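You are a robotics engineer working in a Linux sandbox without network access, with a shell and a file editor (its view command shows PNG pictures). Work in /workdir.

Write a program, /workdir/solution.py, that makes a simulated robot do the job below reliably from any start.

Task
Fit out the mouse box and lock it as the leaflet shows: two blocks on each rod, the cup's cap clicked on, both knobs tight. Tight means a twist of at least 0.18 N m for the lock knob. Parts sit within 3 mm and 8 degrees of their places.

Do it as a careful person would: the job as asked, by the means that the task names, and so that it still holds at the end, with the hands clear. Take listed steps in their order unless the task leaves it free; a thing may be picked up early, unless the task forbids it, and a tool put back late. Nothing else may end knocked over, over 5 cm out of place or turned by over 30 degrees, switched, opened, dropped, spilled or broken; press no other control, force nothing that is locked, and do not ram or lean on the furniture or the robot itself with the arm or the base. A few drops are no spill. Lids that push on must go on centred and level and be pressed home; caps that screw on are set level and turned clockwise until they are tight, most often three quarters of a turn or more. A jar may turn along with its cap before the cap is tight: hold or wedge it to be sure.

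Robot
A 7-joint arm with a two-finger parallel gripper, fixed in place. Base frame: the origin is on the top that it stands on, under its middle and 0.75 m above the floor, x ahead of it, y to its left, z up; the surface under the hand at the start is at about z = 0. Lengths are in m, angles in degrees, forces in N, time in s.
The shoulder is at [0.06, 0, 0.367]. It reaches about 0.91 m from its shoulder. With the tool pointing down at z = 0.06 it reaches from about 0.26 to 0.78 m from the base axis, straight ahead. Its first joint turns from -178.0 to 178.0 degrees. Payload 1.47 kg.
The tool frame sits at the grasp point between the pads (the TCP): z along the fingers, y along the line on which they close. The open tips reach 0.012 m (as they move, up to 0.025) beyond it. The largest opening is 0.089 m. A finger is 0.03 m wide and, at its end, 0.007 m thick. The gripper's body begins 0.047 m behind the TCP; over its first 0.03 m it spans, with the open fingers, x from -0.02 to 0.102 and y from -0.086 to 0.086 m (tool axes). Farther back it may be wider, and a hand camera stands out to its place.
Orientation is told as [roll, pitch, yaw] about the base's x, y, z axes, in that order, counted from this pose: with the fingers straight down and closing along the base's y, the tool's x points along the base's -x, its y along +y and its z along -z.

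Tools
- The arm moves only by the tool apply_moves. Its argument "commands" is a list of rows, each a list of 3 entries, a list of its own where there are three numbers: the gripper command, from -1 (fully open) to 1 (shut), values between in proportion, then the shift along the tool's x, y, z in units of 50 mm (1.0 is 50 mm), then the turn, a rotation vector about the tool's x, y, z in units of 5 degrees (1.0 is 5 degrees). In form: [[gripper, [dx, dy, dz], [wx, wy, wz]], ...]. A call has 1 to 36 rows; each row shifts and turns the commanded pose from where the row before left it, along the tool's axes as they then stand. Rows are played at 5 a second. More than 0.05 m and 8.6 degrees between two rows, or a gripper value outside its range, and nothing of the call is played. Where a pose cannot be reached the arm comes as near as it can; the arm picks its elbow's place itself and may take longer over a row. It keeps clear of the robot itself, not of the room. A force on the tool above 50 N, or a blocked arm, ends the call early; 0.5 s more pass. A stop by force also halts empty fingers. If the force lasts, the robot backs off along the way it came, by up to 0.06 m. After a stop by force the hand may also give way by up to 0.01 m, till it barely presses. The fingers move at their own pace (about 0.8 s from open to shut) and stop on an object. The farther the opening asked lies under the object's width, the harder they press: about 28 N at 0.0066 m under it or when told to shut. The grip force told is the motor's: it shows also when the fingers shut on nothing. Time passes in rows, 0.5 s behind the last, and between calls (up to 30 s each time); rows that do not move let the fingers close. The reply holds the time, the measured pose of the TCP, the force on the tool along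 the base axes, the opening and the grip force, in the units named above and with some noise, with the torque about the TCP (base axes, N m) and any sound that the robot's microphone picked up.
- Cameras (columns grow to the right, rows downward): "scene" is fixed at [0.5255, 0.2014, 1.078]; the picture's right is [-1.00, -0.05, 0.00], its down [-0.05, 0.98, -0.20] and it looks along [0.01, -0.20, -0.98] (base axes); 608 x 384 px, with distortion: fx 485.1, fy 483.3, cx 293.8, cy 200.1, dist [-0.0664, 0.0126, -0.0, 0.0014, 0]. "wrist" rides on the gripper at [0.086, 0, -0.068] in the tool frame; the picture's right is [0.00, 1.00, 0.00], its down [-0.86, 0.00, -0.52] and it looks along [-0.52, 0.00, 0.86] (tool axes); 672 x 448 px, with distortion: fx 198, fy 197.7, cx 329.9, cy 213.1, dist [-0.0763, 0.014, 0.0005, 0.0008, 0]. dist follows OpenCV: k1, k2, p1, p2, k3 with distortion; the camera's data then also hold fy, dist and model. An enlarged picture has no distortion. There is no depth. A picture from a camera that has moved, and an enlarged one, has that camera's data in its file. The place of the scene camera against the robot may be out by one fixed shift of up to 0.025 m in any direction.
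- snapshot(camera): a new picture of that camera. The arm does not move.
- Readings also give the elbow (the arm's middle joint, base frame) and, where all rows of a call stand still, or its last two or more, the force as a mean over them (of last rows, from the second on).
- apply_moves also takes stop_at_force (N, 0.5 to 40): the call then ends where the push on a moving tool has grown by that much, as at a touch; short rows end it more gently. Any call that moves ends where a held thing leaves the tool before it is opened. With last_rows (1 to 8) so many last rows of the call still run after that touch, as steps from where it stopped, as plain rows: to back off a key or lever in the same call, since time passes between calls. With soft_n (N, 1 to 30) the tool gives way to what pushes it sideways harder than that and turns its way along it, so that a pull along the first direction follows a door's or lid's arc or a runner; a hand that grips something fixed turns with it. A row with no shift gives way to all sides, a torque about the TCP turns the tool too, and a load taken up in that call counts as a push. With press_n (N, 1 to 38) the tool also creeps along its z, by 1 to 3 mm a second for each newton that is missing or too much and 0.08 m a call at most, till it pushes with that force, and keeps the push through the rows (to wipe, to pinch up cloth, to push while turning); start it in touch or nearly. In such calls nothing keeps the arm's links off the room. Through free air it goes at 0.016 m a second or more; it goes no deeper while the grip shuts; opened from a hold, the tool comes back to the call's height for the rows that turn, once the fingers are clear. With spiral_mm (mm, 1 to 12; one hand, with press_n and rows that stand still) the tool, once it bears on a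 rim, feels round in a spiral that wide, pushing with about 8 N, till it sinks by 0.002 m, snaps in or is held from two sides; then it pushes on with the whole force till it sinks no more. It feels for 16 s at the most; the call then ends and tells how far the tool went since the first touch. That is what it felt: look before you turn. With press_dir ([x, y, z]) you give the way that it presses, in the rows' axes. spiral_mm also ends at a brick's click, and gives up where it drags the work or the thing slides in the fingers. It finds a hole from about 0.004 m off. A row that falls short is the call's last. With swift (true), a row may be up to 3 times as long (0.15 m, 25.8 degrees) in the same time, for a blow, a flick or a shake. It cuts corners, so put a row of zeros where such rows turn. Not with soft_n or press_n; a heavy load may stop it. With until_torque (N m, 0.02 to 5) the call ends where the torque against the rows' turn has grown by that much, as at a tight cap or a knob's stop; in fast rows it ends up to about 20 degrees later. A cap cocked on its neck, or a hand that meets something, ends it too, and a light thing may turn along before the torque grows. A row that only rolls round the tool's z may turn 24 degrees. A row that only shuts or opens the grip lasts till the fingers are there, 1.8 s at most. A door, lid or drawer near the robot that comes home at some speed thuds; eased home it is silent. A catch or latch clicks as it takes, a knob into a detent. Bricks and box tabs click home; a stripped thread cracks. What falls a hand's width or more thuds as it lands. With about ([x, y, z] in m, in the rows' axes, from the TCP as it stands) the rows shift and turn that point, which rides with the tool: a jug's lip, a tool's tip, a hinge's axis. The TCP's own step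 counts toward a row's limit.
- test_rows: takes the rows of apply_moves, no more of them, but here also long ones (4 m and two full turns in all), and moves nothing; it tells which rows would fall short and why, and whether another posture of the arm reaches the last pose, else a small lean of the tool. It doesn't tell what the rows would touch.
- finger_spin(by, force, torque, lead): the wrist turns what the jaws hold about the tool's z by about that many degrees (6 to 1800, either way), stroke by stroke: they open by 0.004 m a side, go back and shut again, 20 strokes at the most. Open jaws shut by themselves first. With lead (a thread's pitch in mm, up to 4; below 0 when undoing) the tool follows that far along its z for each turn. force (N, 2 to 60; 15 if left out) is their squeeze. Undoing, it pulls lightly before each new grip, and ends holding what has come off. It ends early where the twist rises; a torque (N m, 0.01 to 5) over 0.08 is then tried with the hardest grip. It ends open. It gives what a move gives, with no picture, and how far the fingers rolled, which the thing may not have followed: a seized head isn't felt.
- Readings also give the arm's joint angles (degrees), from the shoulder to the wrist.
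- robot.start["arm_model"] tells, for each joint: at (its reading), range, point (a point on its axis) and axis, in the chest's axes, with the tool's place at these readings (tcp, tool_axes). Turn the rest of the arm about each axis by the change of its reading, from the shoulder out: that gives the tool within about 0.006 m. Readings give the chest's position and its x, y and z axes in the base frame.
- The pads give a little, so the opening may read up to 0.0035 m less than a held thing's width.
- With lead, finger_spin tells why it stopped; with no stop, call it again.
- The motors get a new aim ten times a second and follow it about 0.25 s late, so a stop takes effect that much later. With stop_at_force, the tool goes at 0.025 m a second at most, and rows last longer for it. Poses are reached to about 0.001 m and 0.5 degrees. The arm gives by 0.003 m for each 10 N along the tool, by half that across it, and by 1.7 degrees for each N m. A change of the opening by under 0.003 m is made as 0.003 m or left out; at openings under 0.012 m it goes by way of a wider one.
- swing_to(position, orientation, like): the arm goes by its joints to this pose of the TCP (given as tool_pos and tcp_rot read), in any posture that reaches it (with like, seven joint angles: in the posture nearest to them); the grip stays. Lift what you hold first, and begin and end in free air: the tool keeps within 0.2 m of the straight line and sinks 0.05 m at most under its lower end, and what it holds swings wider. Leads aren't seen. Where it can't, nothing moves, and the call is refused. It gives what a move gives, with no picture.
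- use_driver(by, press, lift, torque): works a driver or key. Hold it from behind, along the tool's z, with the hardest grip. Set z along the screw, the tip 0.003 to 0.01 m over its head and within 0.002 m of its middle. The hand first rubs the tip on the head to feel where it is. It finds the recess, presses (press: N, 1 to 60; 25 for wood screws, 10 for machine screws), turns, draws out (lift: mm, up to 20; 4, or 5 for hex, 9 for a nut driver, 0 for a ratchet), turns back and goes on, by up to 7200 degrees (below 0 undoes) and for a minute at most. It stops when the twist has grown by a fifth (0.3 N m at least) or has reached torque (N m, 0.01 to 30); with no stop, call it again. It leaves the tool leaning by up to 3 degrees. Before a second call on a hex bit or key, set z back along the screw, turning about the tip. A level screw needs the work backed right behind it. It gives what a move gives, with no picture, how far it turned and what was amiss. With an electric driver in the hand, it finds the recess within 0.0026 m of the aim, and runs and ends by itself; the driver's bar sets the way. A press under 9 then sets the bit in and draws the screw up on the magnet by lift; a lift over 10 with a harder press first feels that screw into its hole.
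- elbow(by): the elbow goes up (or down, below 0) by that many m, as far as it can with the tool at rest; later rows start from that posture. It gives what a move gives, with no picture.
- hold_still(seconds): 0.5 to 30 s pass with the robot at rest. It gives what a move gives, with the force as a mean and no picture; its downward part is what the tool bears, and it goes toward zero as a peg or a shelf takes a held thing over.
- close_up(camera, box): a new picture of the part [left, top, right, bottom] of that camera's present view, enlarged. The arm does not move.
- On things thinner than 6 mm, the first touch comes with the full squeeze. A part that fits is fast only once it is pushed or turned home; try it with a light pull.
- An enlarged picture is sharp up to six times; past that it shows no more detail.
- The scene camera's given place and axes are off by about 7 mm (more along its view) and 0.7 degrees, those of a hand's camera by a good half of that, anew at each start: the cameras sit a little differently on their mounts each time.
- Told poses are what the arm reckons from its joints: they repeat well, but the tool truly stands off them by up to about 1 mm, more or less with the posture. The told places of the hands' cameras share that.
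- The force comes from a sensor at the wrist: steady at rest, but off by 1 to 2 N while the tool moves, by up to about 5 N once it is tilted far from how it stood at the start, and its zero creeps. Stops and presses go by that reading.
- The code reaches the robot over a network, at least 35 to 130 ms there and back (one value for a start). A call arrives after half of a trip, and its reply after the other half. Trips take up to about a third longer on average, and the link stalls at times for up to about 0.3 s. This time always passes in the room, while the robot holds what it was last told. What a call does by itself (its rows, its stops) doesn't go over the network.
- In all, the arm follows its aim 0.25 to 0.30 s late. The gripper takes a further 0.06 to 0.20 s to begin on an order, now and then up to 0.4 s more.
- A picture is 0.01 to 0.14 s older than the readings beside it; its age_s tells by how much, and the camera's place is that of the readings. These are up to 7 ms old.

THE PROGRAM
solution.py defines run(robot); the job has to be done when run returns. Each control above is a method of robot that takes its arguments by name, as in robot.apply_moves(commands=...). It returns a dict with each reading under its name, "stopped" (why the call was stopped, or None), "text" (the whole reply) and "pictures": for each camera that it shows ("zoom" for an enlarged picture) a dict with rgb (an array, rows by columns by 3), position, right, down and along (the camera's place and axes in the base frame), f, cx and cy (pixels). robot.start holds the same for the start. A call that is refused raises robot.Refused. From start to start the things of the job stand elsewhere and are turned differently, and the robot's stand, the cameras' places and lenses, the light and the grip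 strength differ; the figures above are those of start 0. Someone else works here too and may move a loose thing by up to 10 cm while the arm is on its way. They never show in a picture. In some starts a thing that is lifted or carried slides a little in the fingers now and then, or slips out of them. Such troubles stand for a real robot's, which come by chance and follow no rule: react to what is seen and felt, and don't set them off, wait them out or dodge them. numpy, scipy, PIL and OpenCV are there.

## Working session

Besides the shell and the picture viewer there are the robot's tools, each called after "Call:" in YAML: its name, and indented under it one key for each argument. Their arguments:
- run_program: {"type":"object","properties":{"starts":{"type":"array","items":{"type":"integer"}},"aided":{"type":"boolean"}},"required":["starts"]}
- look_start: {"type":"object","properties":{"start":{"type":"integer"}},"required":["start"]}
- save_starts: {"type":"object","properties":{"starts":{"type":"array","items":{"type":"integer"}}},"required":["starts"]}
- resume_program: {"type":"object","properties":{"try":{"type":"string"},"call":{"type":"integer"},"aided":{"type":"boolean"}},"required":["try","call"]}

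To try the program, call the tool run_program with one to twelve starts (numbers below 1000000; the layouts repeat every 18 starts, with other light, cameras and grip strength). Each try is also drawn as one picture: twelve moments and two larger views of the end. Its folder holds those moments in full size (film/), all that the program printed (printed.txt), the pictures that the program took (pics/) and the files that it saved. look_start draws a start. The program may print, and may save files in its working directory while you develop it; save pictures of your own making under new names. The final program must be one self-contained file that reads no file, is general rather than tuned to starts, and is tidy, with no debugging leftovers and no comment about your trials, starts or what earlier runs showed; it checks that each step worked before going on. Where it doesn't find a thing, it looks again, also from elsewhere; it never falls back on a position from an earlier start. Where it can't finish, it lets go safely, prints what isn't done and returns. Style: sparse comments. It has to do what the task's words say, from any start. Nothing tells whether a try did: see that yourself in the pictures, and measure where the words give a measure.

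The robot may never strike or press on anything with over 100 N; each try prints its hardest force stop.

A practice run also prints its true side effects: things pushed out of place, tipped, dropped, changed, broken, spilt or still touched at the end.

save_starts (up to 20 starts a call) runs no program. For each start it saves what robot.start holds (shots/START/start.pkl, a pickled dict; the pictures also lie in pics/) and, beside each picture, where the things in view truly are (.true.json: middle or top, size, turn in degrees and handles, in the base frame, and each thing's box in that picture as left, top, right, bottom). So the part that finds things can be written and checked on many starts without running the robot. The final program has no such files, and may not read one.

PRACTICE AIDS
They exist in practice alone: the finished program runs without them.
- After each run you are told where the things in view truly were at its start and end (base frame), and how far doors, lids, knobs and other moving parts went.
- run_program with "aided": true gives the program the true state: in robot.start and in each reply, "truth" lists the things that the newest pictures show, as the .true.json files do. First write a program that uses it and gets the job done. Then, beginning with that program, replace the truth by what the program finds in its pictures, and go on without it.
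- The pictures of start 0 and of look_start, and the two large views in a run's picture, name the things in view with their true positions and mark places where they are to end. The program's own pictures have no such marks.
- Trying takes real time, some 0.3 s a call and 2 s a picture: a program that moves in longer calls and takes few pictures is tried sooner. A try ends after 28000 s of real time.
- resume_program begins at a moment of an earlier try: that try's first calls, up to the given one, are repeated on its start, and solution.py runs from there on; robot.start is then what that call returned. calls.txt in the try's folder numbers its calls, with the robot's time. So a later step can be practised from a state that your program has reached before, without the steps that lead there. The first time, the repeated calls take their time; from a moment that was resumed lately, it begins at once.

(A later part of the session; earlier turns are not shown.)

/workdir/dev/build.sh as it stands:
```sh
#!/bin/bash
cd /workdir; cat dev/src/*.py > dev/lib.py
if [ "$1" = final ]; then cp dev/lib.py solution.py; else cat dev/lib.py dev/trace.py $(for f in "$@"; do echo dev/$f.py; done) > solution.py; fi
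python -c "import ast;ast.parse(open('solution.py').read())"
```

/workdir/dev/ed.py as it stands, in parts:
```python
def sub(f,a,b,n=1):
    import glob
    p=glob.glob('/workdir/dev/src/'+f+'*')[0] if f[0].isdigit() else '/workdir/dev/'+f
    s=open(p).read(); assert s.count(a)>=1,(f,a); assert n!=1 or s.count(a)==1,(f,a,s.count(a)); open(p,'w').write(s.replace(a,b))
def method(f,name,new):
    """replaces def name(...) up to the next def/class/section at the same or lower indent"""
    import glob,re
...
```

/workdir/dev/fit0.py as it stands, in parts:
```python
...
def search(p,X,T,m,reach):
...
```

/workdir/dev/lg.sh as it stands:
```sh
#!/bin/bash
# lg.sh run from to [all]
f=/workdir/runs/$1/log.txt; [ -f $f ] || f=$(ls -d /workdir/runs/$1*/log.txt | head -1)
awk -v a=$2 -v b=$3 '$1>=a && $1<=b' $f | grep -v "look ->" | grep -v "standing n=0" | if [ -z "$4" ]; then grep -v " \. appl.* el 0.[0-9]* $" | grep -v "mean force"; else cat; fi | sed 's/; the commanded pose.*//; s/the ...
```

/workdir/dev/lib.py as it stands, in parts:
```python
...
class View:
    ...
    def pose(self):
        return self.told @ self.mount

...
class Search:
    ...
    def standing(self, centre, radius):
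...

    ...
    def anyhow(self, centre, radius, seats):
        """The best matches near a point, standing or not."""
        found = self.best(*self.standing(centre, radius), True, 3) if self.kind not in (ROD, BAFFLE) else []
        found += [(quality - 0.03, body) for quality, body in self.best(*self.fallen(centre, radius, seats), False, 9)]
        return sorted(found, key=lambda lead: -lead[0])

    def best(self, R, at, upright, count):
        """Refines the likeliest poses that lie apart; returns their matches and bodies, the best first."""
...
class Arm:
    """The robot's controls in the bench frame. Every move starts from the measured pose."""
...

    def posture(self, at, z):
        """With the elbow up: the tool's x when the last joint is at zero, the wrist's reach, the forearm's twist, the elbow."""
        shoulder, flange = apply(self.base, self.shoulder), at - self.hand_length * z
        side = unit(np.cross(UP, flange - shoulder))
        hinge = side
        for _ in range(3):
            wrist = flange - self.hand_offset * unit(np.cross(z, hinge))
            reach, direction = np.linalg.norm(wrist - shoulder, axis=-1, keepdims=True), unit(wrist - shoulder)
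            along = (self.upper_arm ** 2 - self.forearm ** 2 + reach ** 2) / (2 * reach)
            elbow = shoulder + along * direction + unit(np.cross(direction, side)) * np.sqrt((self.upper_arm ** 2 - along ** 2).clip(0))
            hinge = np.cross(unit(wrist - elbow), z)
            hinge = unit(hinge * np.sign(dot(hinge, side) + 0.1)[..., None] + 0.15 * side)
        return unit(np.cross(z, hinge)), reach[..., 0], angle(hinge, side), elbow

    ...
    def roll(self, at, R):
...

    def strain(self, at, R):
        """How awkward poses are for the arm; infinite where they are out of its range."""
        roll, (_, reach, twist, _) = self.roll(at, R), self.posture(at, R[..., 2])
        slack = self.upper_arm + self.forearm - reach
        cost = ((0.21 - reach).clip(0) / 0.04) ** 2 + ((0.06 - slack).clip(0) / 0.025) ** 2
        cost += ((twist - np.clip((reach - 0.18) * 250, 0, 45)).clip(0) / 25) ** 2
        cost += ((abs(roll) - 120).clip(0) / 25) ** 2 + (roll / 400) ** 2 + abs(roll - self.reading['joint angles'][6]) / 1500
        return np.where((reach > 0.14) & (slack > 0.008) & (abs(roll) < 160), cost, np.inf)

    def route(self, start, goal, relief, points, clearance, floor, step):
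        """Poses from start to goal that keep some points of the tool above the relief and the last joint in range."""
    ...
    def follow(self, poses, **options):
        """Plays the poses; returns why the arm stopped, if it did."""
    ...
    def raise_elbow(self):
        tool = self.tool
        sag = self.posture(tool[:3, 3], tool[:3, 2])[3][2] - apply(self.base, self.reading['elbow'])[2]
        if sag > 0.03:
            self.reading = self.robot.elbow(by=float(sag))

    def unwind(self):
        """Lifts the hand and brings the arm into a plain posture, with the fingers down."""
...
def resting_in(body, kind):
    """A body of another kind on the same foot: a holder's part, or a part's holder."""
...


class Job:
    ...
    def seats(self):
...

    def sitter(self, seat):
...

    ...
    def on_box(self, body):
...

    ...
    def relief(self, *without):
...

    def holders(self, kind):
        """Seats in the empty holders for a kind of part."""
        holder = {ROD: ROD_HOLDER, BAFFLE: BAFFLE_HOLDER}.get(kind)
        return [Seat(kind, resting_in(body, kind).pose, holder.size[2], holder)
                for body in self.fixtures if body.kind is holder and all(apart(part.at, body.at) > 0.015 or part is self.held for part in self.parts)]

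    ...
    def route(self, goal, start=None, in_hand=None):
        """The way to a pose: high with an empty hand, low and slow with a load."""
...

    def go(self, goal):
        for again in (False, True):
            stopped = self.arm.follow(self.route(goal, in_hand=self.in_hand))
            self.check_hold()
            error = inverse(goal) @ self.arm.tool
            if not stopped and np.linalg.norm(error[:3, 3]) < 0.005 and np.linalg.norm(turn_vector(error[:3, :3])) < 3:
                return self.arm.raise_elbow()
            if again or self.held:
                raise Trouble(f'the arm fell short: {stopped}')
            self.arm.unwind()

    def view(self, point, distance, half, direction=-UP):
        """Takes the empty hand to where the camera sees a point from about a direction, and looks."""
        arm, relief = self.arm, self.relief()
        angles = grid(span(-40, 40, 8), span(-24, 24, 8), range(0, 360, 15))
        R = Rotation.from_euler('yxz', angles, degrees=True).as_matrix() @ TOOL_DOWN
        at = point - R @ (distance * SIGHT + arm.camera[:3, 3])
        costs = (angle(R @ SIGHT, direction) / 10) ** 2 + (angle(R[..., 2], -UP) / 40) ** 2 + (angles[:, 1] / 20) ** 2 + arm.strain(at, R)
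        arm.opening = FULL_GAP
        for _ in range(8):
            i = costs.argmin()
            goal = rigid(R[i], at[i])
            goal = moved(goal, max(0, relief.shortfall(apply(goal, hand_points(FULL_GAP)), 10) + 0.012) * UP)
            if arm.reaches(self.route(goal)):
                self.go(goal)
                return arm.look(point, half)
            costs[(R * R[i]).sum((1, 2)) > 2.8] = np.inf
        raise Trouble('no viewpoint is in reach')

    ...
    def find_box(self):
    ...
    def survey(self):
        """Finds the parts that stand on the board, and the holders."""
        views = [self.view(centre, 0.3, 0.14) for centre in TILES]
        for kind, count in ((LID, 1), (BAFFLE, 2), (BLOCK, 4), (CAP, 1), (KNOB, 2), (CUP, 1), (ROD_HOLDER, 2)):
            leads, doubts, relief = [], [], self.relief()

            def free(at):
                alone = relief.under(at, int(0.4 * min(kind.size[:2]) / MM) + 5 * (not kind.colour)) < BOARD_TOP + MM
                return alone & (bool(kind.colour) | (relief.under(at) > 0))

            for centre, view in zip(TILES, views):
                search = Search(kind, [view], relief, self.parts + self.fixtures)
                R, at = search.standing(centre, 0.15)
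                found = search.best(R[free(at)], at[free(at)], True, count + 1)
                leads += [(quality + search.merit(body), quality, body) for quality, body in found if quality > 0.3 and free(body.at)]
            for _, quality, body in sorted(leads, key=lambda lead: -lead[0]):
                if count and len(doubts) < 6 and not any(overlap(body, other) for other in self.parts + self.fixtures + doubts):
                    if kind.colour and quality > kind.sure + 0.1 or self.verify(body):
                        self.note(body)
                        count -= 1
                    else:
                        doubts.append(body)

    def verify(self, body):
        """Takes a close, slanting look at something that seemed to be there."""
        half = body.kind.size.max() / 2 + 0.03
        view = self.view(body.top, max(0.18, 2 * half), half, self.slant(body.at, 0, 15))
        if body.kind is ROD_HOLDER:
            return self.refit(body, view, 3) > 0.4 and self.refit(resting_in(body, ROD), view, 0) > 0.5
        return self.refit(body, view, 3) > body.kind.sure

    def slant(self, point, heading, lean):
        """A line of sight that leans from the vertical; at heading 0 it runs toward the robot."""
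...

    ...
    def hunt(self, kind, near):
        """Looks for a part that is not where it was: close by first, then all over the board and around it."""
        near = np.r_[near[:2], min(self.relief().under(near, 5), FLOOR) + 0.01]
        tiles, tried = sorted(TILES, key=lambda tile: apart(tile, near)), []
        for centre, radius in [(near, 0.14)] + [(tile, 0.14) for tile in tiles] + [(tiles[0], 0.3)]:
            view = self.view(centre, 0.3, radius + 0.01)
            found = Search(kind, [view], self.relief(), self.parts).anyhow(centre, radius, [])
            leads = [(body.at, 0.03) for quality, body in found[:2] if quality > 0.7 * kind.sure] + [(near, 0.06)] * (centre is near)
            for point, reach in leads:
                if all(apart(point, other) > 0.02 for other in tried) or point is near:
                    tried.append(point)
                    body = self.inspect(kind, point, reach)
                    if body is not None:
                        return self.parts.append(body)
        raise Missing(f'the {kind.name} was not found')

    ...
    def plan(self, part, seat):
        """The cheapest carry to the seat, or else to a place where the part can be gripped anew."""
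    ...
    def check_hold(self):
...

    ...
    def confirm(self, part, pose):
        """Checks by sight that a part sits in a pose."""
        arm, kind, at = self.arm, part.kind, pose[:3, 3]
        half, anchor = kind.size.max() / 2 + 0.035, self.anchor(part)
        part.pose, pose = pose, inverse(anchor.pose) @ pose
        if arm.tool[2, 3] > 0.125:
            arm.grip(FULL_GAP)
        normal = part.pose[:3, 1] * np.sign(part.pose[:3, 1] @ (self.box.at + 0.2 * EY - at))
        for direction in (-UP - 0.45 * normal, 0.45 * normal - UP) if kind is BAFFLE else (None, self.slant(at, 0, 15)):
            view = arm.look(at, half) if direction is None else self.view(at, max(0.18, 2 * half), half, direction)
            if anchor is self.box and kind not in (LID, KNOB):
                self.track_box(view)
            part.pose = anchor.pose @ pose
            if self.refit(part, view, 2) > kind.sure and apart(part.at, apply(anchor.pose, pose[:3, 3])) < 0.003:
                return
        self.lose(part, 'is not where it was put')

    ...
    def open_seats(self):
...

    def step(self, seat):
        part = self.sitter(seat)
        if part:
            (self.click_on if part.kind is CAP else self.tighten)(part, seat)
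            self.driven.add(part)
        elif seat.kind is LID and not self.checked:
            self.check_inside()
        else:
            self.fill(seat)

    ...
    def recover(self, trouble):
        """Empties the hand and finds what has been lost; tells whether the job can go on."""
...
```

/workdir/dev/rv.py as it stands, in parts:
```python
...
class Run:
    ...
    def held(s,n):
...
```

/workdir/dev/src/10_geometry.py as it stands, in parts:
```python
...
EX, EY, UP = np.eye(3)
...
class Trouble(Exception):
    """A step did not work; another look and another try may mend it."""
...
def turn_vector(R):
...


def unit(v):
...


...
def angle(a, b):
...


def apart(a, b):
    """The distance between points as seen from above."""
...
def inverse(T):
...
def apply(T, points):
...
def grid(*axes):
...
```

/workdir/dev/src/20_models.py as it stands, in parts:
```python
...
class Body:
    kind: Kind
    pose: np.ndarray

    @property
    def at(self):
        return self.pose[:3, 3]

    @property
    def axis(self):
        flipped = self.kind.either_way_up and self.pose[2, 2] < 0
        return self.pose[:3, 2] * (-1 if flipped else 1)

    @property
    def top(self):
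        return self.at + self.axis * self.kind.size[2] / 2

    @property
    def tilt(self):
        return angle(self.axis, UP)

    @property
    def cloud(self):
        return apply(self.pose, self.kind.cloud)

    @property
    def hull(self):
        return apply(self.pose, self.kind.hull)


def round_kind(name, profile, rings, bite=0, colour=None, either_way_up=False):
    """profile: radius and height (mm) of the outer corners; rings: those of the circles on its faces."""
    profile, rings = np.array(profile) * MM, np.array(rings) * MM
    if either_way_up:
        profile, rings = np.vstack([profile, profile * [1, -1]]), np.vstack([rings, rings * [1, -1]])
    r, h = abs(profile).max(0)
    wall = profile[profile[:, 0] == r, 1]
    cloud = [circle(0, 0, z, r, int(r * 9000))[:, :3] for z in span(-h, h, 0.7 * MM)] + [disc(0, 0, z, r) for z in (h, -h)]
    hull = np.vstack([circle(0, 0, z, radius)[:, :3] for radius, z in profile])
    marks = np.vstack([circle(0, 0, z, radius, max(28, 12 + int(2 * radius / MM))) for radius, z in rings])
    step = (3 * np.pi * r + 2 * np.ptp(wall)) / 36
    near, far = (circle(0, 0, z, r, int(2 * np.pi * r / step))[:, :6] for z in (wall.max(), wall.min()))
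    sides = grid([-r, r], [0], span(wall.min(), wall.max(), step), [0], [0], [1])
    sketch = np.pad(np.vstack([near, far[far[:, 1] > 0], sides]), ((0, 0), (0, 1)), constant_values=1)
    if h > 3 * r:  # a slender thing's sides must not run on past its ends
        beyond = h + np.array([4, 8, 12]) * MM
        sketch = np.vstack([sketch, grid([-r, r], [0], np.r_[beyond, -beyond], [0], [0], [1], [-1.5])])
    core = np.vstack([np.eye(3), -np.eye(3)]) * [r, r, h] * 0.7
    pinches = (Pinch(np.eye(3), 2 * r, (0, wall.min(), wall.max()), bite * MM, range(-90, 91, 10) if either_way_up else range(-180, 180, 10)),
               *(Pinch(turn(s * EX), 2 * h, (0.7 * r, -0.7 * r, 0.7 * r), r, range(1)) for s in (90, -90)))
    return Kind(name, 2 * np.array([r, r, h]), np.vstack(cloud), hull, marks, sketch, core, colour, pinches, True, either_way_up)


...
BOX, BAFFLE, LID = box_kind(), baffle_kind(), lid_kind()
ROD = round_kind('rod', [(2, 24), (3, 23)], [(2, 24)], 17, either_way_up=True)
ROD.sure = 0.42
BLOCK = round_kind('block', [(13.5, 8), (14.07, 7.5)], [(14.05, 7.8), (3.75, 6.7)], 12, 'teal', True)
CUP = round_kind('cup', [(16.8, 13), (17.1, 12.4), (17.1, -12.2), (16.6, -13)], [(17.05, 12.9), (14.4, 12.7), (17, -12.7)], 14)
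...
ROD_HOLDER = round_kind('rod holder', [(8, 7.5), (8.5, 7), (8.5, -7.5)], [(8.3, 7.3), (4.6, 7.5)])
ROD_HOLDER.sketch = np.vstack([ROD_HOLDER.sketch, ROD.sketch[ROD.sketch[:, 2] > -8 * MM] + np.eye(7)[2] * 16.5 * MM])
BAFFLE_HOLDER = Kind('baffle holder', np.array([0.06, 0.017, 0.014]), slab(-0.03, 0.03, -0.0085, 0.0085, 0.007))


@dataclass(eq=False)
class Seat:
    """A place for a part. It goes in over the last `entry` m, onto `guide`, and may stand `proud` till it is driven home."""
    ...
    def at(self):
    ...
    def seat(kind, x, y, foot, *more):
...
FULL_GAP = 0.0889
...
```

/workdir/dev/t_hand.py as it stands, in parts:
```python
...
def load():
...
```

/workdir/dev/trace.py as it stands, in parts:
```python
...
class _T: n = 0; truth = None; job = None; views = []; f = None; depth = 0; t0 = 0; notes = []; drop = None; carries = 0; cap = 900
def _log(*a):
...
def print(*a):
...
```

View /workdir/dev/out/a.png

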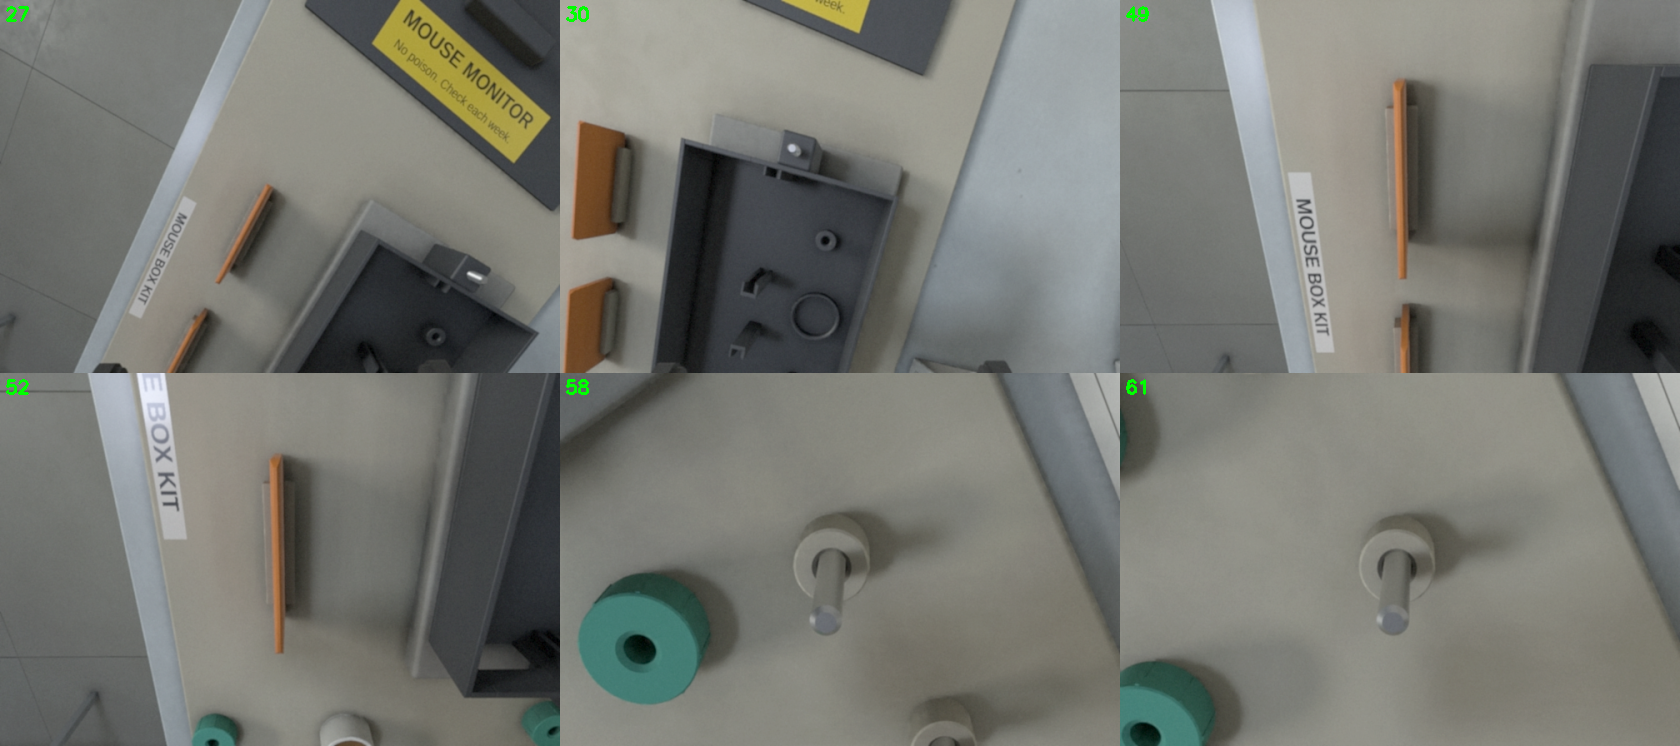

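```bash
cd /workdir && W=190 dev/lg.sh 016_start27 124 260 | head -90
```

```text
124   10   best -> baffle fallen n=91950 0.91 [ 63. 151.  31.] t11; 0.81 [ 65. 150.  52.] t60; 0.72 [ 55. 150.  51.] t66; 0.69 [ 73. 150.  50.] t86; 0.64 [ 55. 151.  41.] t37; 0.62 [ 63. 150
124   10   inspect ('baffle', array([ 62.8, 150.6,  30.5]), 0.03)
133   10    . elbow 0 {'by': 0.1846897298929408} [ 46.9 121.8 143.6] F [0.6, 0.2, 0.0] gap 88.8 J [61, 78, -58, 38, -123, -81, 105] el 0.40 ['out of reach, approached as far as the arm can: 
134   12    best -> baffle fallen n=61650 0.59 [ 62. 151.  29.] t2; 0.40 [ 74. 151.  29.] t2; 0.32 [ 61. 151.  33.] t13; 0.32 [ 66. 150.  43.] t68; 0.28 [ 62. 151.  19.] t62; 0.27 [ 61. 150.
134   12   inspect -> baffle [ 62.  150.9  28.9] tilt 2.2 err [ 0.  -0.3 -1. ] tilt 0
134   12  hunt -> baffle [ 62.  150.9  28.9] tilt 2.2 err [ 0.  -0.3 -1. ] tilt 0
134   12  fetch baffle [ 62.  150.9  28.9] tilt 2.2 err [ 0.  -0.3 -1. ] tilt 0
135   12   test_rows would fall short: row 7 (row 7: the arm is stretched; short by 0.006 m and 8.0 degrees; another posture of the arm reaches the last pose)
136   12   test_rows would fall short: row 8 (row 8: the arm is stretched; short by 0.029 m and 8.0 degrees; another posture of the arm reaches the last pose)
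137   13   reachable -> cost 0.2 to [-64.6  12.3  55.3] w 4 in hand [ 0.   0.  43.9] lean 22 open 16/16
139   13   . elbow 0 {'by': 0.09899101532713706} [ 45.8 149.2 120.7] F [0.7, 0.5, 0.1] gap 39.9 J [70, 47, -34, 92, -132, -32, 148] el 0.54 ['out of reach, approached as far as the arm can: 
140   13   refit -> 0.80 baffle [ 61.3 151.   28.8] tilt 2.2 err [-0.6 -0.2 -1.1] tilt 0
141   13   test_rows would fall short: row 3 (row 3: the arm is stretched; short by 0.006 m and 1.0 degrees; another posture of the arm reaches the last pose)
142   13   test_rows would fall short: row 3 (row 3: the arm is stretched; short by 0.006 m and 1.0 degrees; another posture of the arm reaches the last pose)
143   14   reachable -> cost 0.2 to [-64.6  12.3  55.3] w 4 in hand [ 0.   0.  43.9] lean 22 open 16/16
149   14   look_in_hand -> True 0.57 hand [ 1.4  0.8 43.2] axis [-19.8  -0.7  53.8] baffle [ 61.6 149.8  28.7] tilt 2.0 err [ 0.4 -0.7 -1.2] tilt 2
150   14  deliver baffle
152   14   . elbow 0 {'by': 0.03006160381090206} [-80.1  12.9 166.1] F [0.5, 1.0, -0.2] gap 3.9 J [55, 22, -33, 122, -136, -26, 124] el 0.62 ['out of reach, approached as far as the arm can:
153   14   look_in_hand -> True 0.94 hand [ 2.7  1.  42.8] axis [-20.1   0.4  53.7] baffle [-62.7  11.5 126.9] tilt 1.0 err [ 1.  -0.7  0. ] tilt 1
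153   14   track_box -> [ 0.1  0.  -0.5] -0.06 q 0.81
153   14   mouth -> [0. 0. 0.]
153   14   set_down [-82.1  12.7  94.3]
157   14    . apply 26 {'stop_at_force': 7} [-81.6  13.1  95. ] F [1.1, 1.8, 0.4] gap 3.9 J [32, 27, -10, 127, -120, -14, 101] el 0.60 ["stopped in row 26: F
157   14   set_down -> True off [0.5 0.4 0.7]
159   14   confirm baffle [-64.2  12.2  55.8] tilt 0.2 err [ -0.5  -0.1 -71.1] tilt 1
163   14    . elbow 0 {'by': 0.08955916495536398} [-63.5  -9.1 164. ] F [0.9, 0.8, -0.2] gap 88.8 J [56, 42, -30, 90, -164, -52, 68] el 0.55 ['out of reach, approached as far as the arm can:
164   14    track_box -> [-0.1 -0.1 -0.4] 0.01 q 0.70
164   14    refit -> 0.92 baffle [-63.9  11.6  55.7] tilt 0.4 err [ 0.5 -1.4 -0.2] tilt 0
164   14  fetch rod [-185.1  -75.2   28.9] tilt 0.0 err [-0.1 -0.9  0. ] tilt 0
165   14   test_rows would fall short: row 29, 30, 31, 32, 33, 34, 35, 36 (row 29: joint 6, 7 at its end (1 is at the shoulder); short by 0.016 m and 2.0 degrees; another posture of the arm 
167   14   test_rows would fall short: row 31, 32, 33, 34, 35, 36 (row 31: joint 6, 7 at its end (1 is at the shoulder); short by 0.007 m and 0.0 degrees; another posture of the arm reaches 
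169   14   test_rows would fall short: row 34, 35, 36 (row 34: joint 7 at its end (1 is at the shoulder); short by 0.008 m and 0.0 degrees; another posture of the arm reaches the last pose)
171   14   test_rows would fall short: row 27, 28, 29, 30, 31, 32, 33, 34, 35, 36 (row 27: joint 6, 7 at its end (1 is at the shoulder); short by 0.012 m and 2.0 degrees; another posture of 
173   14   test_rows would fall short: row 34, 35, 36 (row 34: the arm is stretched; short by 0.006 m and 1.0 degrees; another posture of the arm reaches the last pose)
175   14   test_rows would fall short: row 34, 35, 36 (row 34: the arm is stretched; short by 0.006 m and 1.0 degrees; another posture of the arm reaches the last pose)
177   14   test_rows would fall short: row 26, 27, 28, 29, 30, 31, 32, 33, 34, 35, 36 (row 26: joint 6, 7 at its end (1 is at the shoulder); short by 0.012 m and 3.0 degrees; another posture
179   14   test_rows would fall short: row 34, 35, 36 (row 34: the arm is stretched; short by 0.006 m and 2.0 degrees; another posture of the arm reaches the last pose)
180   14  PRINT the rod cannot be gripped
180   14  hunt ('rod', array([-185.1,  -75.2,   28.9]))
183   14   . elbow 0 {'by': 0.0912944317766381} [-218.1  -20.1  239.9] F [0.9, 0.7, 0.1] gap 88.8 J [115, 43, -107, 139, -132, -49, 173] el 0.59 ['out of reach, approached as far as the arm 
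184   15   best -> rod fallen n=200000 0.86 [-138.  -52.   29.] t88; 0.81 [-138.   34.   28.] t89; 0.78 [-141.   28.   46.] t47; 0.74 [-141.  -56.   43.] t51; 0.57 [-121.   27.   64.] t40; 0
184   15   inspect ('rod', array([-138.5,  -52.2,   29.3]), 0.03)
185   15    test_rows would fall short: row 4, 5 (row 4: joint 6, 7 at its end (1 is at the shoulder); short by 0.015 m and 4.0 degrees; another posture of the arm reaches the last pose)
188   15    . elbow 0 {'by': 0.09297158849825415} [-169.5  -32.4  142.4] F [0.7, 0.4, -0.1] gap 88.8 J [58, 30, -50, 125, -132, -41, 170] el 0.60 ['out of reach, approached as far as the arm
190   16    test_rows would fall short: row 4, 5, 6, 7 (row 4: joint 7 at its end (1 is at the shoulder); short by 0.008 m and 7.0 degrees; another posture of the arm reaches the last pose)
193   16    . elbow 0 {'by': 0.058420048391228274} [-152.8 -101.   135.6] F [0.6, 0.7, -0.2] gap 88.8 J [18, 32, -13, 109, -153, -42, 30] el 0.59 ['out of reach, approached as far as the arm
197   16    . elbow 0 {'by': 0.06128565941931685} [-167.2  -69.6  143.8] F [0.6, 0.6, 0.3] gap 88.8 J [35, 29, -19, 112, -166, -41, 111] el 0.60 ['out of reach, approached as far as the arm 
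198   17    best -> rod fallen n=24902 0.68 [-113.  -49.   32.] t76; 0.59 [-185.  -75.   39.] t0; 0.59 [-113.  -48.   34.] t70; 0.45 [-141.  -29.   14.] t71; 0.40 [-139.  -53.   14.] t76; 0.
198   17   inspect -> rod [-112.7  -49.3   31.8] tilt 75.8 err [72.3 25.   2.9] tilt 0
198   17  hunt -> rod [-112.7  -49.3   31.8] tilt 75.8 err [72.3 25.   2.9] tilt 0
198   20  fetch rod [-112.7  -49.3   31.8] tilt 75.8 err [72.3 25.   2.9] tilt 0
198   22  PRINT the rod cannot be gripped
198   22  hunt ('rod', array([-112.7,  -49.3,   31.8]))
201   23   . elbow 0 {'by': 0.13918530107255278} [-143.8    6.4  251.2] F [0.7, 0.6, 0.2] gap 88.8 J [105, 59, -100, 124, -120, -65, 176] el 0.53 ['out of reach, approached as far as the arm
202   23   best -> rod fallen n=200000 0.75 [-28.  23.  33.] t72; 0.72 [-28.  21.  40.] t59; 0.72 [-114.  -45.   83.] t85; 0.65 [-112.  -50.   33.] t60; 0.60 [-181.  -42.   28.] t2; 0.60 [-2
202   23   inspect ('rod', array([-28.1,  23.2,  32.7]), 0.03)
203   23    test_rows would fall short: row 2, 3, 4, 5 (row 2: joint 6, 7 at its end (1 is at the shoulder); short by 0.014 m and 2.0 degrees; another posture of the arm reaches the last pos
206   24    . elbow 0 {'by': 0.1410720790468888} [-63.8  34.8 146. ] F [0.6, 0.4, 0.2] gap 88.8 J [64, 44, -46, 102, -130, -52, 174] el 0.55 ['out of reach, approached as far as the arm can:
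213   24    . elbow 0 {'by': 0.10197292812586456} [-51.3  -1.5 146.6] F [0.3, 0.5, 0.0] gap 88.8 J [40, 44, -11, 85, -171, -52, 117] el 0.54 ['out of reach, approached as far as the arm can:
214   25    best -> rod fallen n=16902 0.50 [-46.  14.  81.] t84; 0.49 [-43.  14.  81.] t84; 0.46 [-52.  14.  91.] t75; 0.45 [-60.  17.  60.] t85; 0.38 [-55.  13.  75.] t56; 0.36 [-43.  17. 
214   25   inspect -> rod [-46.1  14.3  81.3] tilt 83.7 err [138.9  88.6  52.4] tilt 0
214   25  hunt -> rod [-46.1  14.3  81.3] tilt 83.7 err [138.9  88.6  52.4] tilt 0
214   26  fetch rod [-46.1  14.3  81.3] tilt 83.7 err [138.9  88.6  52.4] tilt 0
215   27   reachable -> cost 8.0 to [ 65.  -30.2  54.5] w 6 in hand [-4.   0.  36.6] lean 54 open 18/18
217   27   refit -> 0.79 rod [-46.   13.   81.2] tilt 83.6 err [139.   87.3  52.3] tilt 0
218   29   reachable -> cost 8.2 to [ 65.  -30.2  54.5] w 6 in hand [-4.   0.  37.6] lean 54 open 18/18
225   29  PRINT the rod was not between the fingers
225   29  hunt ('rod', array([-46. ,  13. ,  81.2]))
228   30   best -> rod fallen n=200000 0.91 [48. 12. 80.] t78; 0.89 [-58. 137.  21.] t85; 0.87 [-61. 143.  23.] t87; 0.87 [-61. 140.  31.] t85; 0.87 [-60. 139.  33.] t75; 0.74 [79. 12. 85.] 
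228   30   inspect ('rod', array([47.9, 12.1, 79.8]), 0.03)
231   30    . elbow 0 {'by': 0.041565508744983326} [ 39.2  44.3 194. ] F [0.6, 0.4, 0.5] gap 88.8 J [19, 29, 24, 104, -14, 51, 80] el 0.60 
238   31    best -> rod fallen n=24902 0.44 [42. 12. 73.] t62; 0.42 [42. 12. 73.] t63; 0.39 [46. 15. 82.] t84; 0.35 [46. 15. 83.] t84; 0.33 [83. 15. 82.] t84; 0.31 [62. 18. 99.] t46
238   31   inspect -> None
238   31   inspect ('rod', array([-58. , 137.4,  20.6]), 0.03)
247   31    . elbow 0 {'by': 0.0897001325168788} [-73.9 108.  134.7] F [1.0, 0.5, 0.4] gap 88.8 J [59, 40, -19, 96, -163, -47, 108] el 0.56 ['out of reach, approached as far as the arm can: 
248   32    best -> rod fallen n=16902 0.62 [-66. 139.  17.] t89; 0.52 [-60. 149.  31.] t79; 0.40 [-58. 155.  16.] t84; 0.39 [-63. 145.  16.] t89; 0.39 [-64. 145.  16.] t90; 0.35 [-62. 145. 
248   32   inspect -> rod [-66.4 139.5  16.9] tilt 89.1 err [118.7 213.8 -12. ] tilt 0
248   32  hunt -> rod [-66.4 139.5  16.9] tilt 89.1 err [118.7 213.8 -12. ] tilt 0
248   34  fetch rod [-240.2  -75.5   28.9] tilt 0.0 err [-0.  -1.1  0. ] tilt 0
249   34   test_rows would fall short: row 29, 30, 31, 32, 33, 34, 35, 36 (row 29: joint 6, 7 at its end (1 is at the shoulder); short by 0.014 m and 1.0 degrees; another posture of the arm 
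251   34   test_rows would fall short: row 31, 32, 33, 34, 35, 36 (row 31: joint 6, 7 at its end (1 is at the shoulder); short by 0.019 m and 1.0 degrees; another posture of the arm reaches 
253   34   test_rows would fall short: row 27, 28, 29, 30, 31, 32, 33, 34, 35, 36 (row 27: joint 6, 7 at its end (1 is at the shoulder); short by 0.015 m and 2.0 degrees; another posture of 
255   34   test_rows would fall short: row 33, 34, 35, 36 (row 33: joint 7 at its end (1 is at the shoulder); short by 0.006 m and 0.0 degrees; another posture of the arm reaches the last po
257   34   test_rows would fall short: row 25, 26, 27, 28, 29, 30, 31, 32, 33, 34, 35, 36 (row 25: joint 6, 7 at its end (1 is at the shoulder); short by 0.004 m and 1.0 degrees; another pos
259   34   test_rows would fall short: row 34, 35, 36 (row 34: the arm is stretched; short by 0.019 m and 2.0 degrees; another posture of the arm reaches the last pose)
```

```bash
cd /workdir && W=230 dev/lg.sh 016_start27 109 140 all | grep " \. "; python - <<'E'
import glob,re
import numpy as np
for f in sorted(glob.glob('/workdir/runs/01[3-6]_*/log.txt')):
    J=np.array([eval(m) for m in re.findall(r'J (\[[^\]]*\])',open(f).read())])
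    if len(J): print(f.split('/')[-2], J.min(0), J.max(0))
E
```

```text
111    8    . apply 14  [ 43.5 179.4 152.8] F [0.3, 0.3, 0.1] gap 88.8 J [47, 32, 7, 103, -5, 45, 72] el 0.59 
114    8    . apply 23  [-28.2 150.8 117.2] F [0.0, 0.6, -0.1] gap 88.8 J [85, 30, -39, 143, -33, -24, 45] el 0.60 
117    8    . apply 16  [ 44.4 121.4 152.4] F [0.3, 0.0, -0.4] gap 88.8 J [17, 37, 36, 103, -28, 49, -39] el 0.57 
120    9   . apply 8  [ 61.6 149.8 109.7] F [0.4, 0.3, 0.1] gap 39.9 J [30, 42, 22, 99, -18, 43, 16] el 0.55 
123   10   . apply 4  [ -2.3 151.7 225.2] F [0.2, 0.3, 0.0] gap 88.8 J [24, 10, 27, 129, -14, 26, 18] el 0.65 
126   10    . apply 9  [ 45.4 179.4 144.8] F [0.2, 0.2, 0.2] gap 88.8 J [41, 34, 14, 103, -11, 45, 76] el 0.58 
129   10    . apply 26  [-26.2 150.4 109.6] F [0.4, 0.6, 0.3] gap 88.8 J [89, 35, -46, 141, -43, -27, 57] el 0.58 
132   10    . apply 18  [ 47.3 121.4 144.3] F [0.5, 0.4, 0.0] gap 88.8 J [61, 78, -58, 38, -123, -81, 105] el 0.40 
133   10    . elbow 0 {'by': 0.1846897298929408} [ 46.9 121.8 143.6] F [0.6, 0.2, 0.0] gap 88.8 J [61, 78, -58, 38, -123, -81, 105] el 0.40 ['out of reach, approached as far as the arm can: row 1']
138   13   . apply 9  [ 45.7 149.5 120.2] F [0.4, 0.6, 0.0] gap 39.9 J [85, 58, -59, 96, -103, -46, 131] el 0.50 
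139   13   . elbow 0 {'by': 0.09899101532713706} [ 45.8 149.2 120.7] F [0.7, 0.5, 0.1] gap 39.9 J [70, 47, -34, 92, -132, -32, 148] el 0.54 ['out of reach, approached as far as the arm can: row 1']
013_start6 [ -85  -54  -58   20 -158  -31 -133] [ 77 114  69 177  52 155 175]
014_start1 [ -33  -53  -63   75  -35  -26 -149] [100  56  68 166  36  79 115]
014_start2 [ -31  -40  -60   64  -60   -9 -140] [102  71  57 172  62  81 174]
014_start7 [ -85  -46  -55   63  -32  -10 -154] [ 46  70  70 175  46  70 175]
015_start18 [-105  -46 -104   61 -168  -90 -138] [ 90  79  67 171  45  75 176]
015_start19 [ -30  -50  -48   64  -76   -6 -118] [ 88  73  63 169  39  68 176]
015_start20 [ -26  -43  -64   74  -38  -10 -136] [106  46  52 170  31  78 120]
015_start21 [ -35  -39  -47   63  -50   -5 -142] [ 81  73  70 169  31  69 175]
015_start22 [ -33  -54  -62   66  -63   -6 -148] [ 99  72  68 170  50  78 176]
015_start23 [ -32  -39  -60   63  -87   -6 -140] [ 95  76  67 172  49  75 176]
015_start24 [ -85  -45  -39   63  -32   -6 -119] [ 18  57  69 168  21  70 133]
015_start25 [ -86  -48  -26   63  -32   -6 -115] [ 19  56  70 167  20  68 144]
015_start26 [ -30  -41  -42   63  -43  -23 -151] [ 83  52  63 168  36  68 106]
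015_start27 [ -34  -53  -52   60  -30   -6 -140] [ 93  57  69 165  30  71 126]
015_start28 [ -30  -52  -51   53  -35   -6 -144] [ 94  80  64 170  30  69 174]
015_start29 [ -33  -54  -63   76  -33   -6 -136] [ 94  53  66 165  41  78 122]
016_start18 [ -84  -59  -60   63  -34   -4 -138] [ 90  74  64 176  45  75 176]
016_start20 [ -32  -46  -64   65  -39  -11 -136] [106  70  58 172  68  80 174]
016_start23 [ -32  -39  -60   62  -55   -8 -140] [ 95  72  67 173  46  75 176]
016_start24 [ -85  -47  -53   62  -34   -9 -119] [ 37  70  70 174  62  70 175]
016_start25 [ -86  -49  -59   62  -31  -10 -114] [ 50  69  70 175  92  70 176]
016_start26 [ -29  -40  -55   62  -80  -11 -114] [ 96  71  63 171  47  78 176]
016_start27 [ -61  -54 -116   38 -175  -95 -140] [124  96 107 166  41  71 176]
016_start29 [ -40  -37  -63   65  -50  -21 -144] [101  72  75 178  45  78 175]
```

```bash
cd /workdir && cat > dev/t_bend.py <<'E'
import sys,re; sys.path.insert(0,'/workdir/dev')
from rv import *
st=pickle.load(open(glob.glob('/workdir/shots/*/start.pkl')[0],'rb'))
class R: start=st
arm=Arm(R)
rows=[]
for d in sorted(glob.glob('/workdir/runs/016_*')):
    V=pickle.load(open(d+'/views.pkl','rb')); J={}
    for l in open(d+'/log.txt'):
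        m=re.search(r'J (\[[^\]]*\])',l)
        if m: J[int(l.split()[0])]=eval(m.group(1))
    if '27' in d: continue
    for v in V:
        if v['n']-1 in J:
            arm.base=v['base']; at,z=v['tool'][:3,3],v['tool'][:3,2]
            x,reach,twist,elbow=arm.posture(at,z)
            wrist=at-arm.hand_length*z; sh=apply(arm.base,arm.shoulder); side=unit(np.cross(UP,wrist-sh))
            f=unit(wrist-elbow); bend=np.degrees(np.arcsin(np.cross(f,z)@side))
            rows.append([bend,twist,arm.roll(at,v['tool'][:3,:3]),*J[v['n']-1],reach*100, 'view' in v['caller']])
rows=np.array(rows)
for lo,hi in ((-40,-10),(-10,0),(0,10),(10,20),(20,30),(30,50),(50,90)):
    r=rows[(rows[:,0]>=lo)&(rows[:,0]<hi)]
    if len(r): print(lo,hi,len(r),'views',r[:,-1].sum(),'J6',np.percentile(r[:,8],[0,50,100]),'|J5|',np.percentile(abs(r[:,7]),[50,90,100]),'roll err',np.percentile(abs(r[:,9]-r[:,2]),[50,90,100]),'reach',np.percentile(r[:,10],[0,50,100]))
print(rows[abs(rows[:,9])>165].round())
E
python dev/t_bend.py
```

```text
0 10 1 views 1.0 J6 [-21. -21. -21.] |J5| [44. 44. 44.] roll err [29.46 29.46 29.46] reach [18.7 18.7 18.7]
10 20 16 views 0.0 J6 [-11.  -6.  10.] |J5| [31.5 72.5 92. ] roll err [26.17 51.71 63.33] reach [18.43 23.4  35.22]
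20 30 28 views 1.0 J6 [-4.  4. 13.] |J5| [24.  53.6 68. ] roll err [18.62 33.08 46.44] reach [16.3  23.6  38.87]
30 50 204 views 57.0 J6 [ 7. 21. 44.] |J5| [ 8. 22. 54.] roll err [ 4.61 13.62 31.81] reach [14.6  27.11 60.78]
50 90 304 views 79.0 J6 [29. 43. 80.] |J5| [ 9.  25.7 41. ] roll err [ 5.52 15.11 26.53] reach [17.48 45.75 61.17]
[]
```

```bash
cd /workdir && cat > /tmp/e.py <<'E'
import sys; sys.path.insert(0,'/workdir/dev')
from ed import *
sub('40','''    def posture(self, at, z):
        """With the elbow up: the tool's x when the last joint is at zero, the wrist's reach, the forearm's twist, the elbow."""''',
'''    @property
    def flipped(self):
        """Whether the wrist has turned over, which takes the arm out of the postures that are planned with."""
        return abs(self.reading['joint angles'][4]) > 95

    def posture(self, at, z):
        """With the elbow up: the tool's x with the last joint at zero, the wrist's reach, twist and bend, and the elbow."""''')
sub('40','''        return unit(np.cross(z, hinge)), reach[..., 0], angle(hinge, side), elbow''',
'''        bend = 90 - angle(np.cross(side, wrist - elbow), z)
        return unit(np.cross(z, hinge)), reach[..., 0], angle(hinge, side), bend, elbow''')
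sub('40','roll, (_, reach, twist, _) =','roll, (_, reach, twist, bend, _) =')
sub('40','''.clip(0) / 25) ** 2
        cost += ((abs(roll)''','''.clip(0) / 25) ** 2 + ((22 - bend).clip(0) / 12) ** 2
        cost += ((abs(roll)''')
sub('40','tool[:3, 2])[3][2]','tool[:3, 2])[-1][2]')
method('60','go','''
    def go(self, goal):
        for last in (self.held, True):
            stopped = self.arm.follow(self.route(goal, in_hand=self.in_hand))
            self.check_hold()
            error = inverse(goal) @ self.arm.tool
            there = not stopped and np.linalg.norm(error[:3, 3]) < 0.005 and np.linalg.norm(turn_vector(error[:3, :3])) < 3
            if there and (last or not self.arm.flipped):
                return self.arm.raise_elbow()
            if last:
                raise Trouble(f'the arm fell short: {stopped}')
            self.arm.unwind()
''')
sub('60','''        arm, relief = self.arm, self.relief()
        angles = grid(''','''        arm, relief = self.arm, self.relief()
        if arm.flipped:
            arm.unwind()
        angles = grid(''')
sub('60','''        part = self.sitter(seat)
        if part:''','''        part = self.sitter(seat)
        if self.arm.flipped:
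            self.arm.unwind()
        if part:''')
E
python /tmp/e.py && dev/build.sh && sed -i 's/x,reach,twist,elbow=arm/x,reach,twist,b2,elbow=arm/; s/rows.append(\[bend,/rows.append([b2,/; /if .27. in d/d' dev/t_bend.py && python dev/t_bend.py | head -8; grep -h "slipped" runs/01[2-6]_*/log.txt | awk '{print $5}' | sort | uniq -c
```

```text
-40 -10 6 views 6.0 J6 [-26.    7.5  14. ] |J5| [145.  152.5 153. ] roll err [154.21 156.61 156.67] reach [19.31 23.58 32.18]
-10 0 5 views 5.0 J6 [-27. -25. -21.] |J5| [37.  43.6 44. ] roll err [66.49 70.75 71.44] reach [18.7  30.82 32.36]
0 10 22 views 1.0 J6 [-15.   -5.5  10. ] |J5| [ 31.5  78.5 127. ] roll err [26.17 52.36 89.45] reach [18.43 22.34 36.22]
10 20 36 views 2.0 J6 [-32.    4.5  14. ] |J5| [ 21.  66. 136.] roll err [ 15.69  38.03 142.02] reach [16.3  25.02 49.26]
20 30 74 views 14.0 J6 [ 7. 13. 25.] |J5| [11.  28.5 55. ] roll err [ 6.72 15.08 31.64] reach [17.76 26.64 60.78]
30 50 299 views 138.0 J6 [-88.  29.  49.] |J5| [ 10.  112.8 171. ] roll err [  5.65 115.7  172.94] reach [14.6  38.8  62.93]
50 90 229 views 76.0 J6 [-95.  47.  80.] |J5| [ 11.  27. 150.] roll err [  6.33  15.44 165.47] reach [18.81 47.85 61.48]
[[  46.   13.   55.  115.   43. -107.  139. -132.  -49.  173.   22.    1.]
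      4 baffle
      2 block
      1 cap
      1 lid
```

```bash
cd /workdir && cat > /tmp/e.py <<'E'
import sys; sys.path.insert(0,'/workdir/dev')
from ed import *
sub('20','''def round_kind(name, profile, rings, bite=0, colour=None, either_way_up=False):''','''def round_kind(name, profile, rings, bite=0, colour=None, either_way_up=False, sure=0.5):''')
sub('20','''sketch, core, colour, pinches, True, either_way_up)''','''sketch, core, colour, pinches, True, either_way_up, sure)''')
sub('20','''17, either_way_up=True)
ROD.sure = 0.42
''','''17, either_way_up=True, sure=0.42)
''')
sub('20','''0.0085, 0.0085, 0.007))
''','''0.0085, 0.0085, 0.007))
HOLDERS = {ROD: ROD_HOLDER, BAFFLE: BAFFLE_HOLDER}
''')
sub('60','''        holder = {ROD: ROD_HOLDER, BAFFLE: BAFFLE_HOLDER}.get(kind)
        return [Seat(kind, resting_in(body, kind).pose, holder.size[2], holder)
                for body in self.fixtures if body.kind is holder and all(apart(part.at, body.at) > 0.015 or part is self.held for part in self.parts)]''',
'''        others = [part for part in self.parts if part is not self.held]
        return [Seat(kind, resting_in(body, kind).pose, body.kind.size[2], body.kind) for body in self.fixtures
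                if body.kind is HOLDERS.get(kind) and all(apart(part.at, body.at) > 0.015 for part in others)]''')
sub('60','''                        self.note(body)
''','''                        self.note(resting_in(body, ROD) if kind is ROD_HOLDER else body)
''')
sub('60','''        view = self.view(body.top, max(0.18, 2 * half), half, self.slant(body.at, 0, 15))''',
'''        view = self.view(body.top, max(0.18, 2 * half), half, self.sight_lines(body)[0])''')
method('60','note','''
    def sight_lines(self, body):
        """Two good directions to see a standing body from."""
        if body.kind is not BAFFLE:
            return self.slant(body.at, 0, 15), self.slant(body.at, 120, 15)
        normal = body.pose[:3, 1] * np.sign(body.pose[:3, 1] @ (self.box.at + 0.1 * EY - body.at))
        return -UP - 0.45 * normal, 0.45 * normal - UP

    def note(self, part):
        """Keeps a part in mind, and the holder that it must be standing in."""
        self.parts.append(part)
        if part.kind in HOLDERS and part.tilt < 3 and part.at[2] < 0.035 and all(apart(part.at, body.at) > 0.015 for body in self.fixtures):
            self.fixtures.append(resting_in(part, HOLDERS[part.kind]))
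''')
sub('60','''                        return self.parts.append(body)''','''                        return self.note(body)''')
sub('60','''        normal = part.pose[:3, 1] * np.sign(part.pose[:3, 1] @ (self.box.at + 0.2 * EY - at))
        for direction in (-UP - 0.45 * normal, 0.45 * normal - UP) if kind is BAFFLE else (None, self.slant(at, 0, 15)):''',
'''        for direction in (None,) * (kind is not BAFFLE) + self.sight_lines(part):''')
sub('35','''        found = self.best(*self.standing(centre, radius), True, 3) if self.kind not in (ROD, BAFFLE) else []
''','''        found = self.best(*self.standing(centre, radius), True, 3)
''')
E
python /tmp/e.py; cat > dev/drop.py <<'E'


# ======== drop injector (development only)
_DROP = dict(baffle=0.5, rod=0.7, block=0.3, cup=0.6, cap=0.6, lid=0.3, knob=0.5)
_T.cap = 1700; _T.rng = None; _T.done = set(); _T.skip = set()
def _key(seat): return seat.kind.name, int(round(seat.at[0] / 0.06)), int(round(seat.at[2] / 0.016 - 0.2)) * (seat.kind is BLOCK)
def _inject(fn, n, k):
    if 'go' not in [f.name for f in traceback.extract_stack()[-6:]] or not _T.job.held: return fn(**k)
    rows = k['commands']; f = _T.drop; _T.drop = None
    i = int(f * len(rows)); o = float(np.clip(1 - 2 * (_T.job.width + 0.016) / FULL_GAP, -1, 1)); z = [[0, 0, 0], [0, 0, 0]]
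    rows = rows[:i] + [[o, *r[1:]] for r in (rows[i:] + [[0, *z]] * 3)[:3]] + [[1.0, *z]] * 4
    _log('INJECT', _T.job.held.kind.name, '%.2f' % f); builtins.print('[%d] INJECT %s %.2f' % (_T.n, _T.job.held.kind.name, f))
    if len(rows) > 36: fn(commands=rows[:-8]); _T.n += 1; rows = rows[-8:]
    r = fn(commands=rows); r['stopped'] = 'left the tool'; return r
_deliver = Job.deliver
def _dl(s, plan):
    if _T.rng is None: _T.rng = np.random.default_rng(int(s.robot.start['pictures']['wrist']['rgb'].astype(np.int64).sum()))
    key = _key(plan.seat)
    if s.on_box(plan.seat) and key not in _T.done:
        _T.done.add(key)
        if _T.rng.random() < _DROP.get(plan.part.kind.name, 0): _T.drop = float(max(_T.rng.uniform(0.05, 1), _T.rng.uniform(-0.5, 1)))
    return _deliver(s, plan)
Job.deliver = _dl
_open = Job.open_seats
Job.open_seats = lambda s: [seat for seat in _open(s) if _key(seat) not in _T.skip]
def _work(self):
    self.find_box(); self.survey()
    last, steps = None, 0
    while (seats := self.open_seats()):
        steps = steps + 1 if last == _key(seats[0]) else 1; last = _key(seats[0]); ok = steps < 6
        if ok:
            try: self.step(seats[0])
            except Trouble as trouble: ok = self.recover(trouble)
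        if not ok:
            print('GIVEN UP', last); _T.skip.add(last)
            if last[0] in ('rod', 'block'): _T.skip |= {_key(s) for s in self.seats() if s.kind is BLOCK and _key(s)[1] == last[1]}
            if last[0] == 'cup': _T.skip.add(('cap', 0, 0))
            if last[0] == 'lid' or self.held: return
            self.checked = True
Job.work = _work
E
dev/build.sh drop
```

```text
(no output)
```

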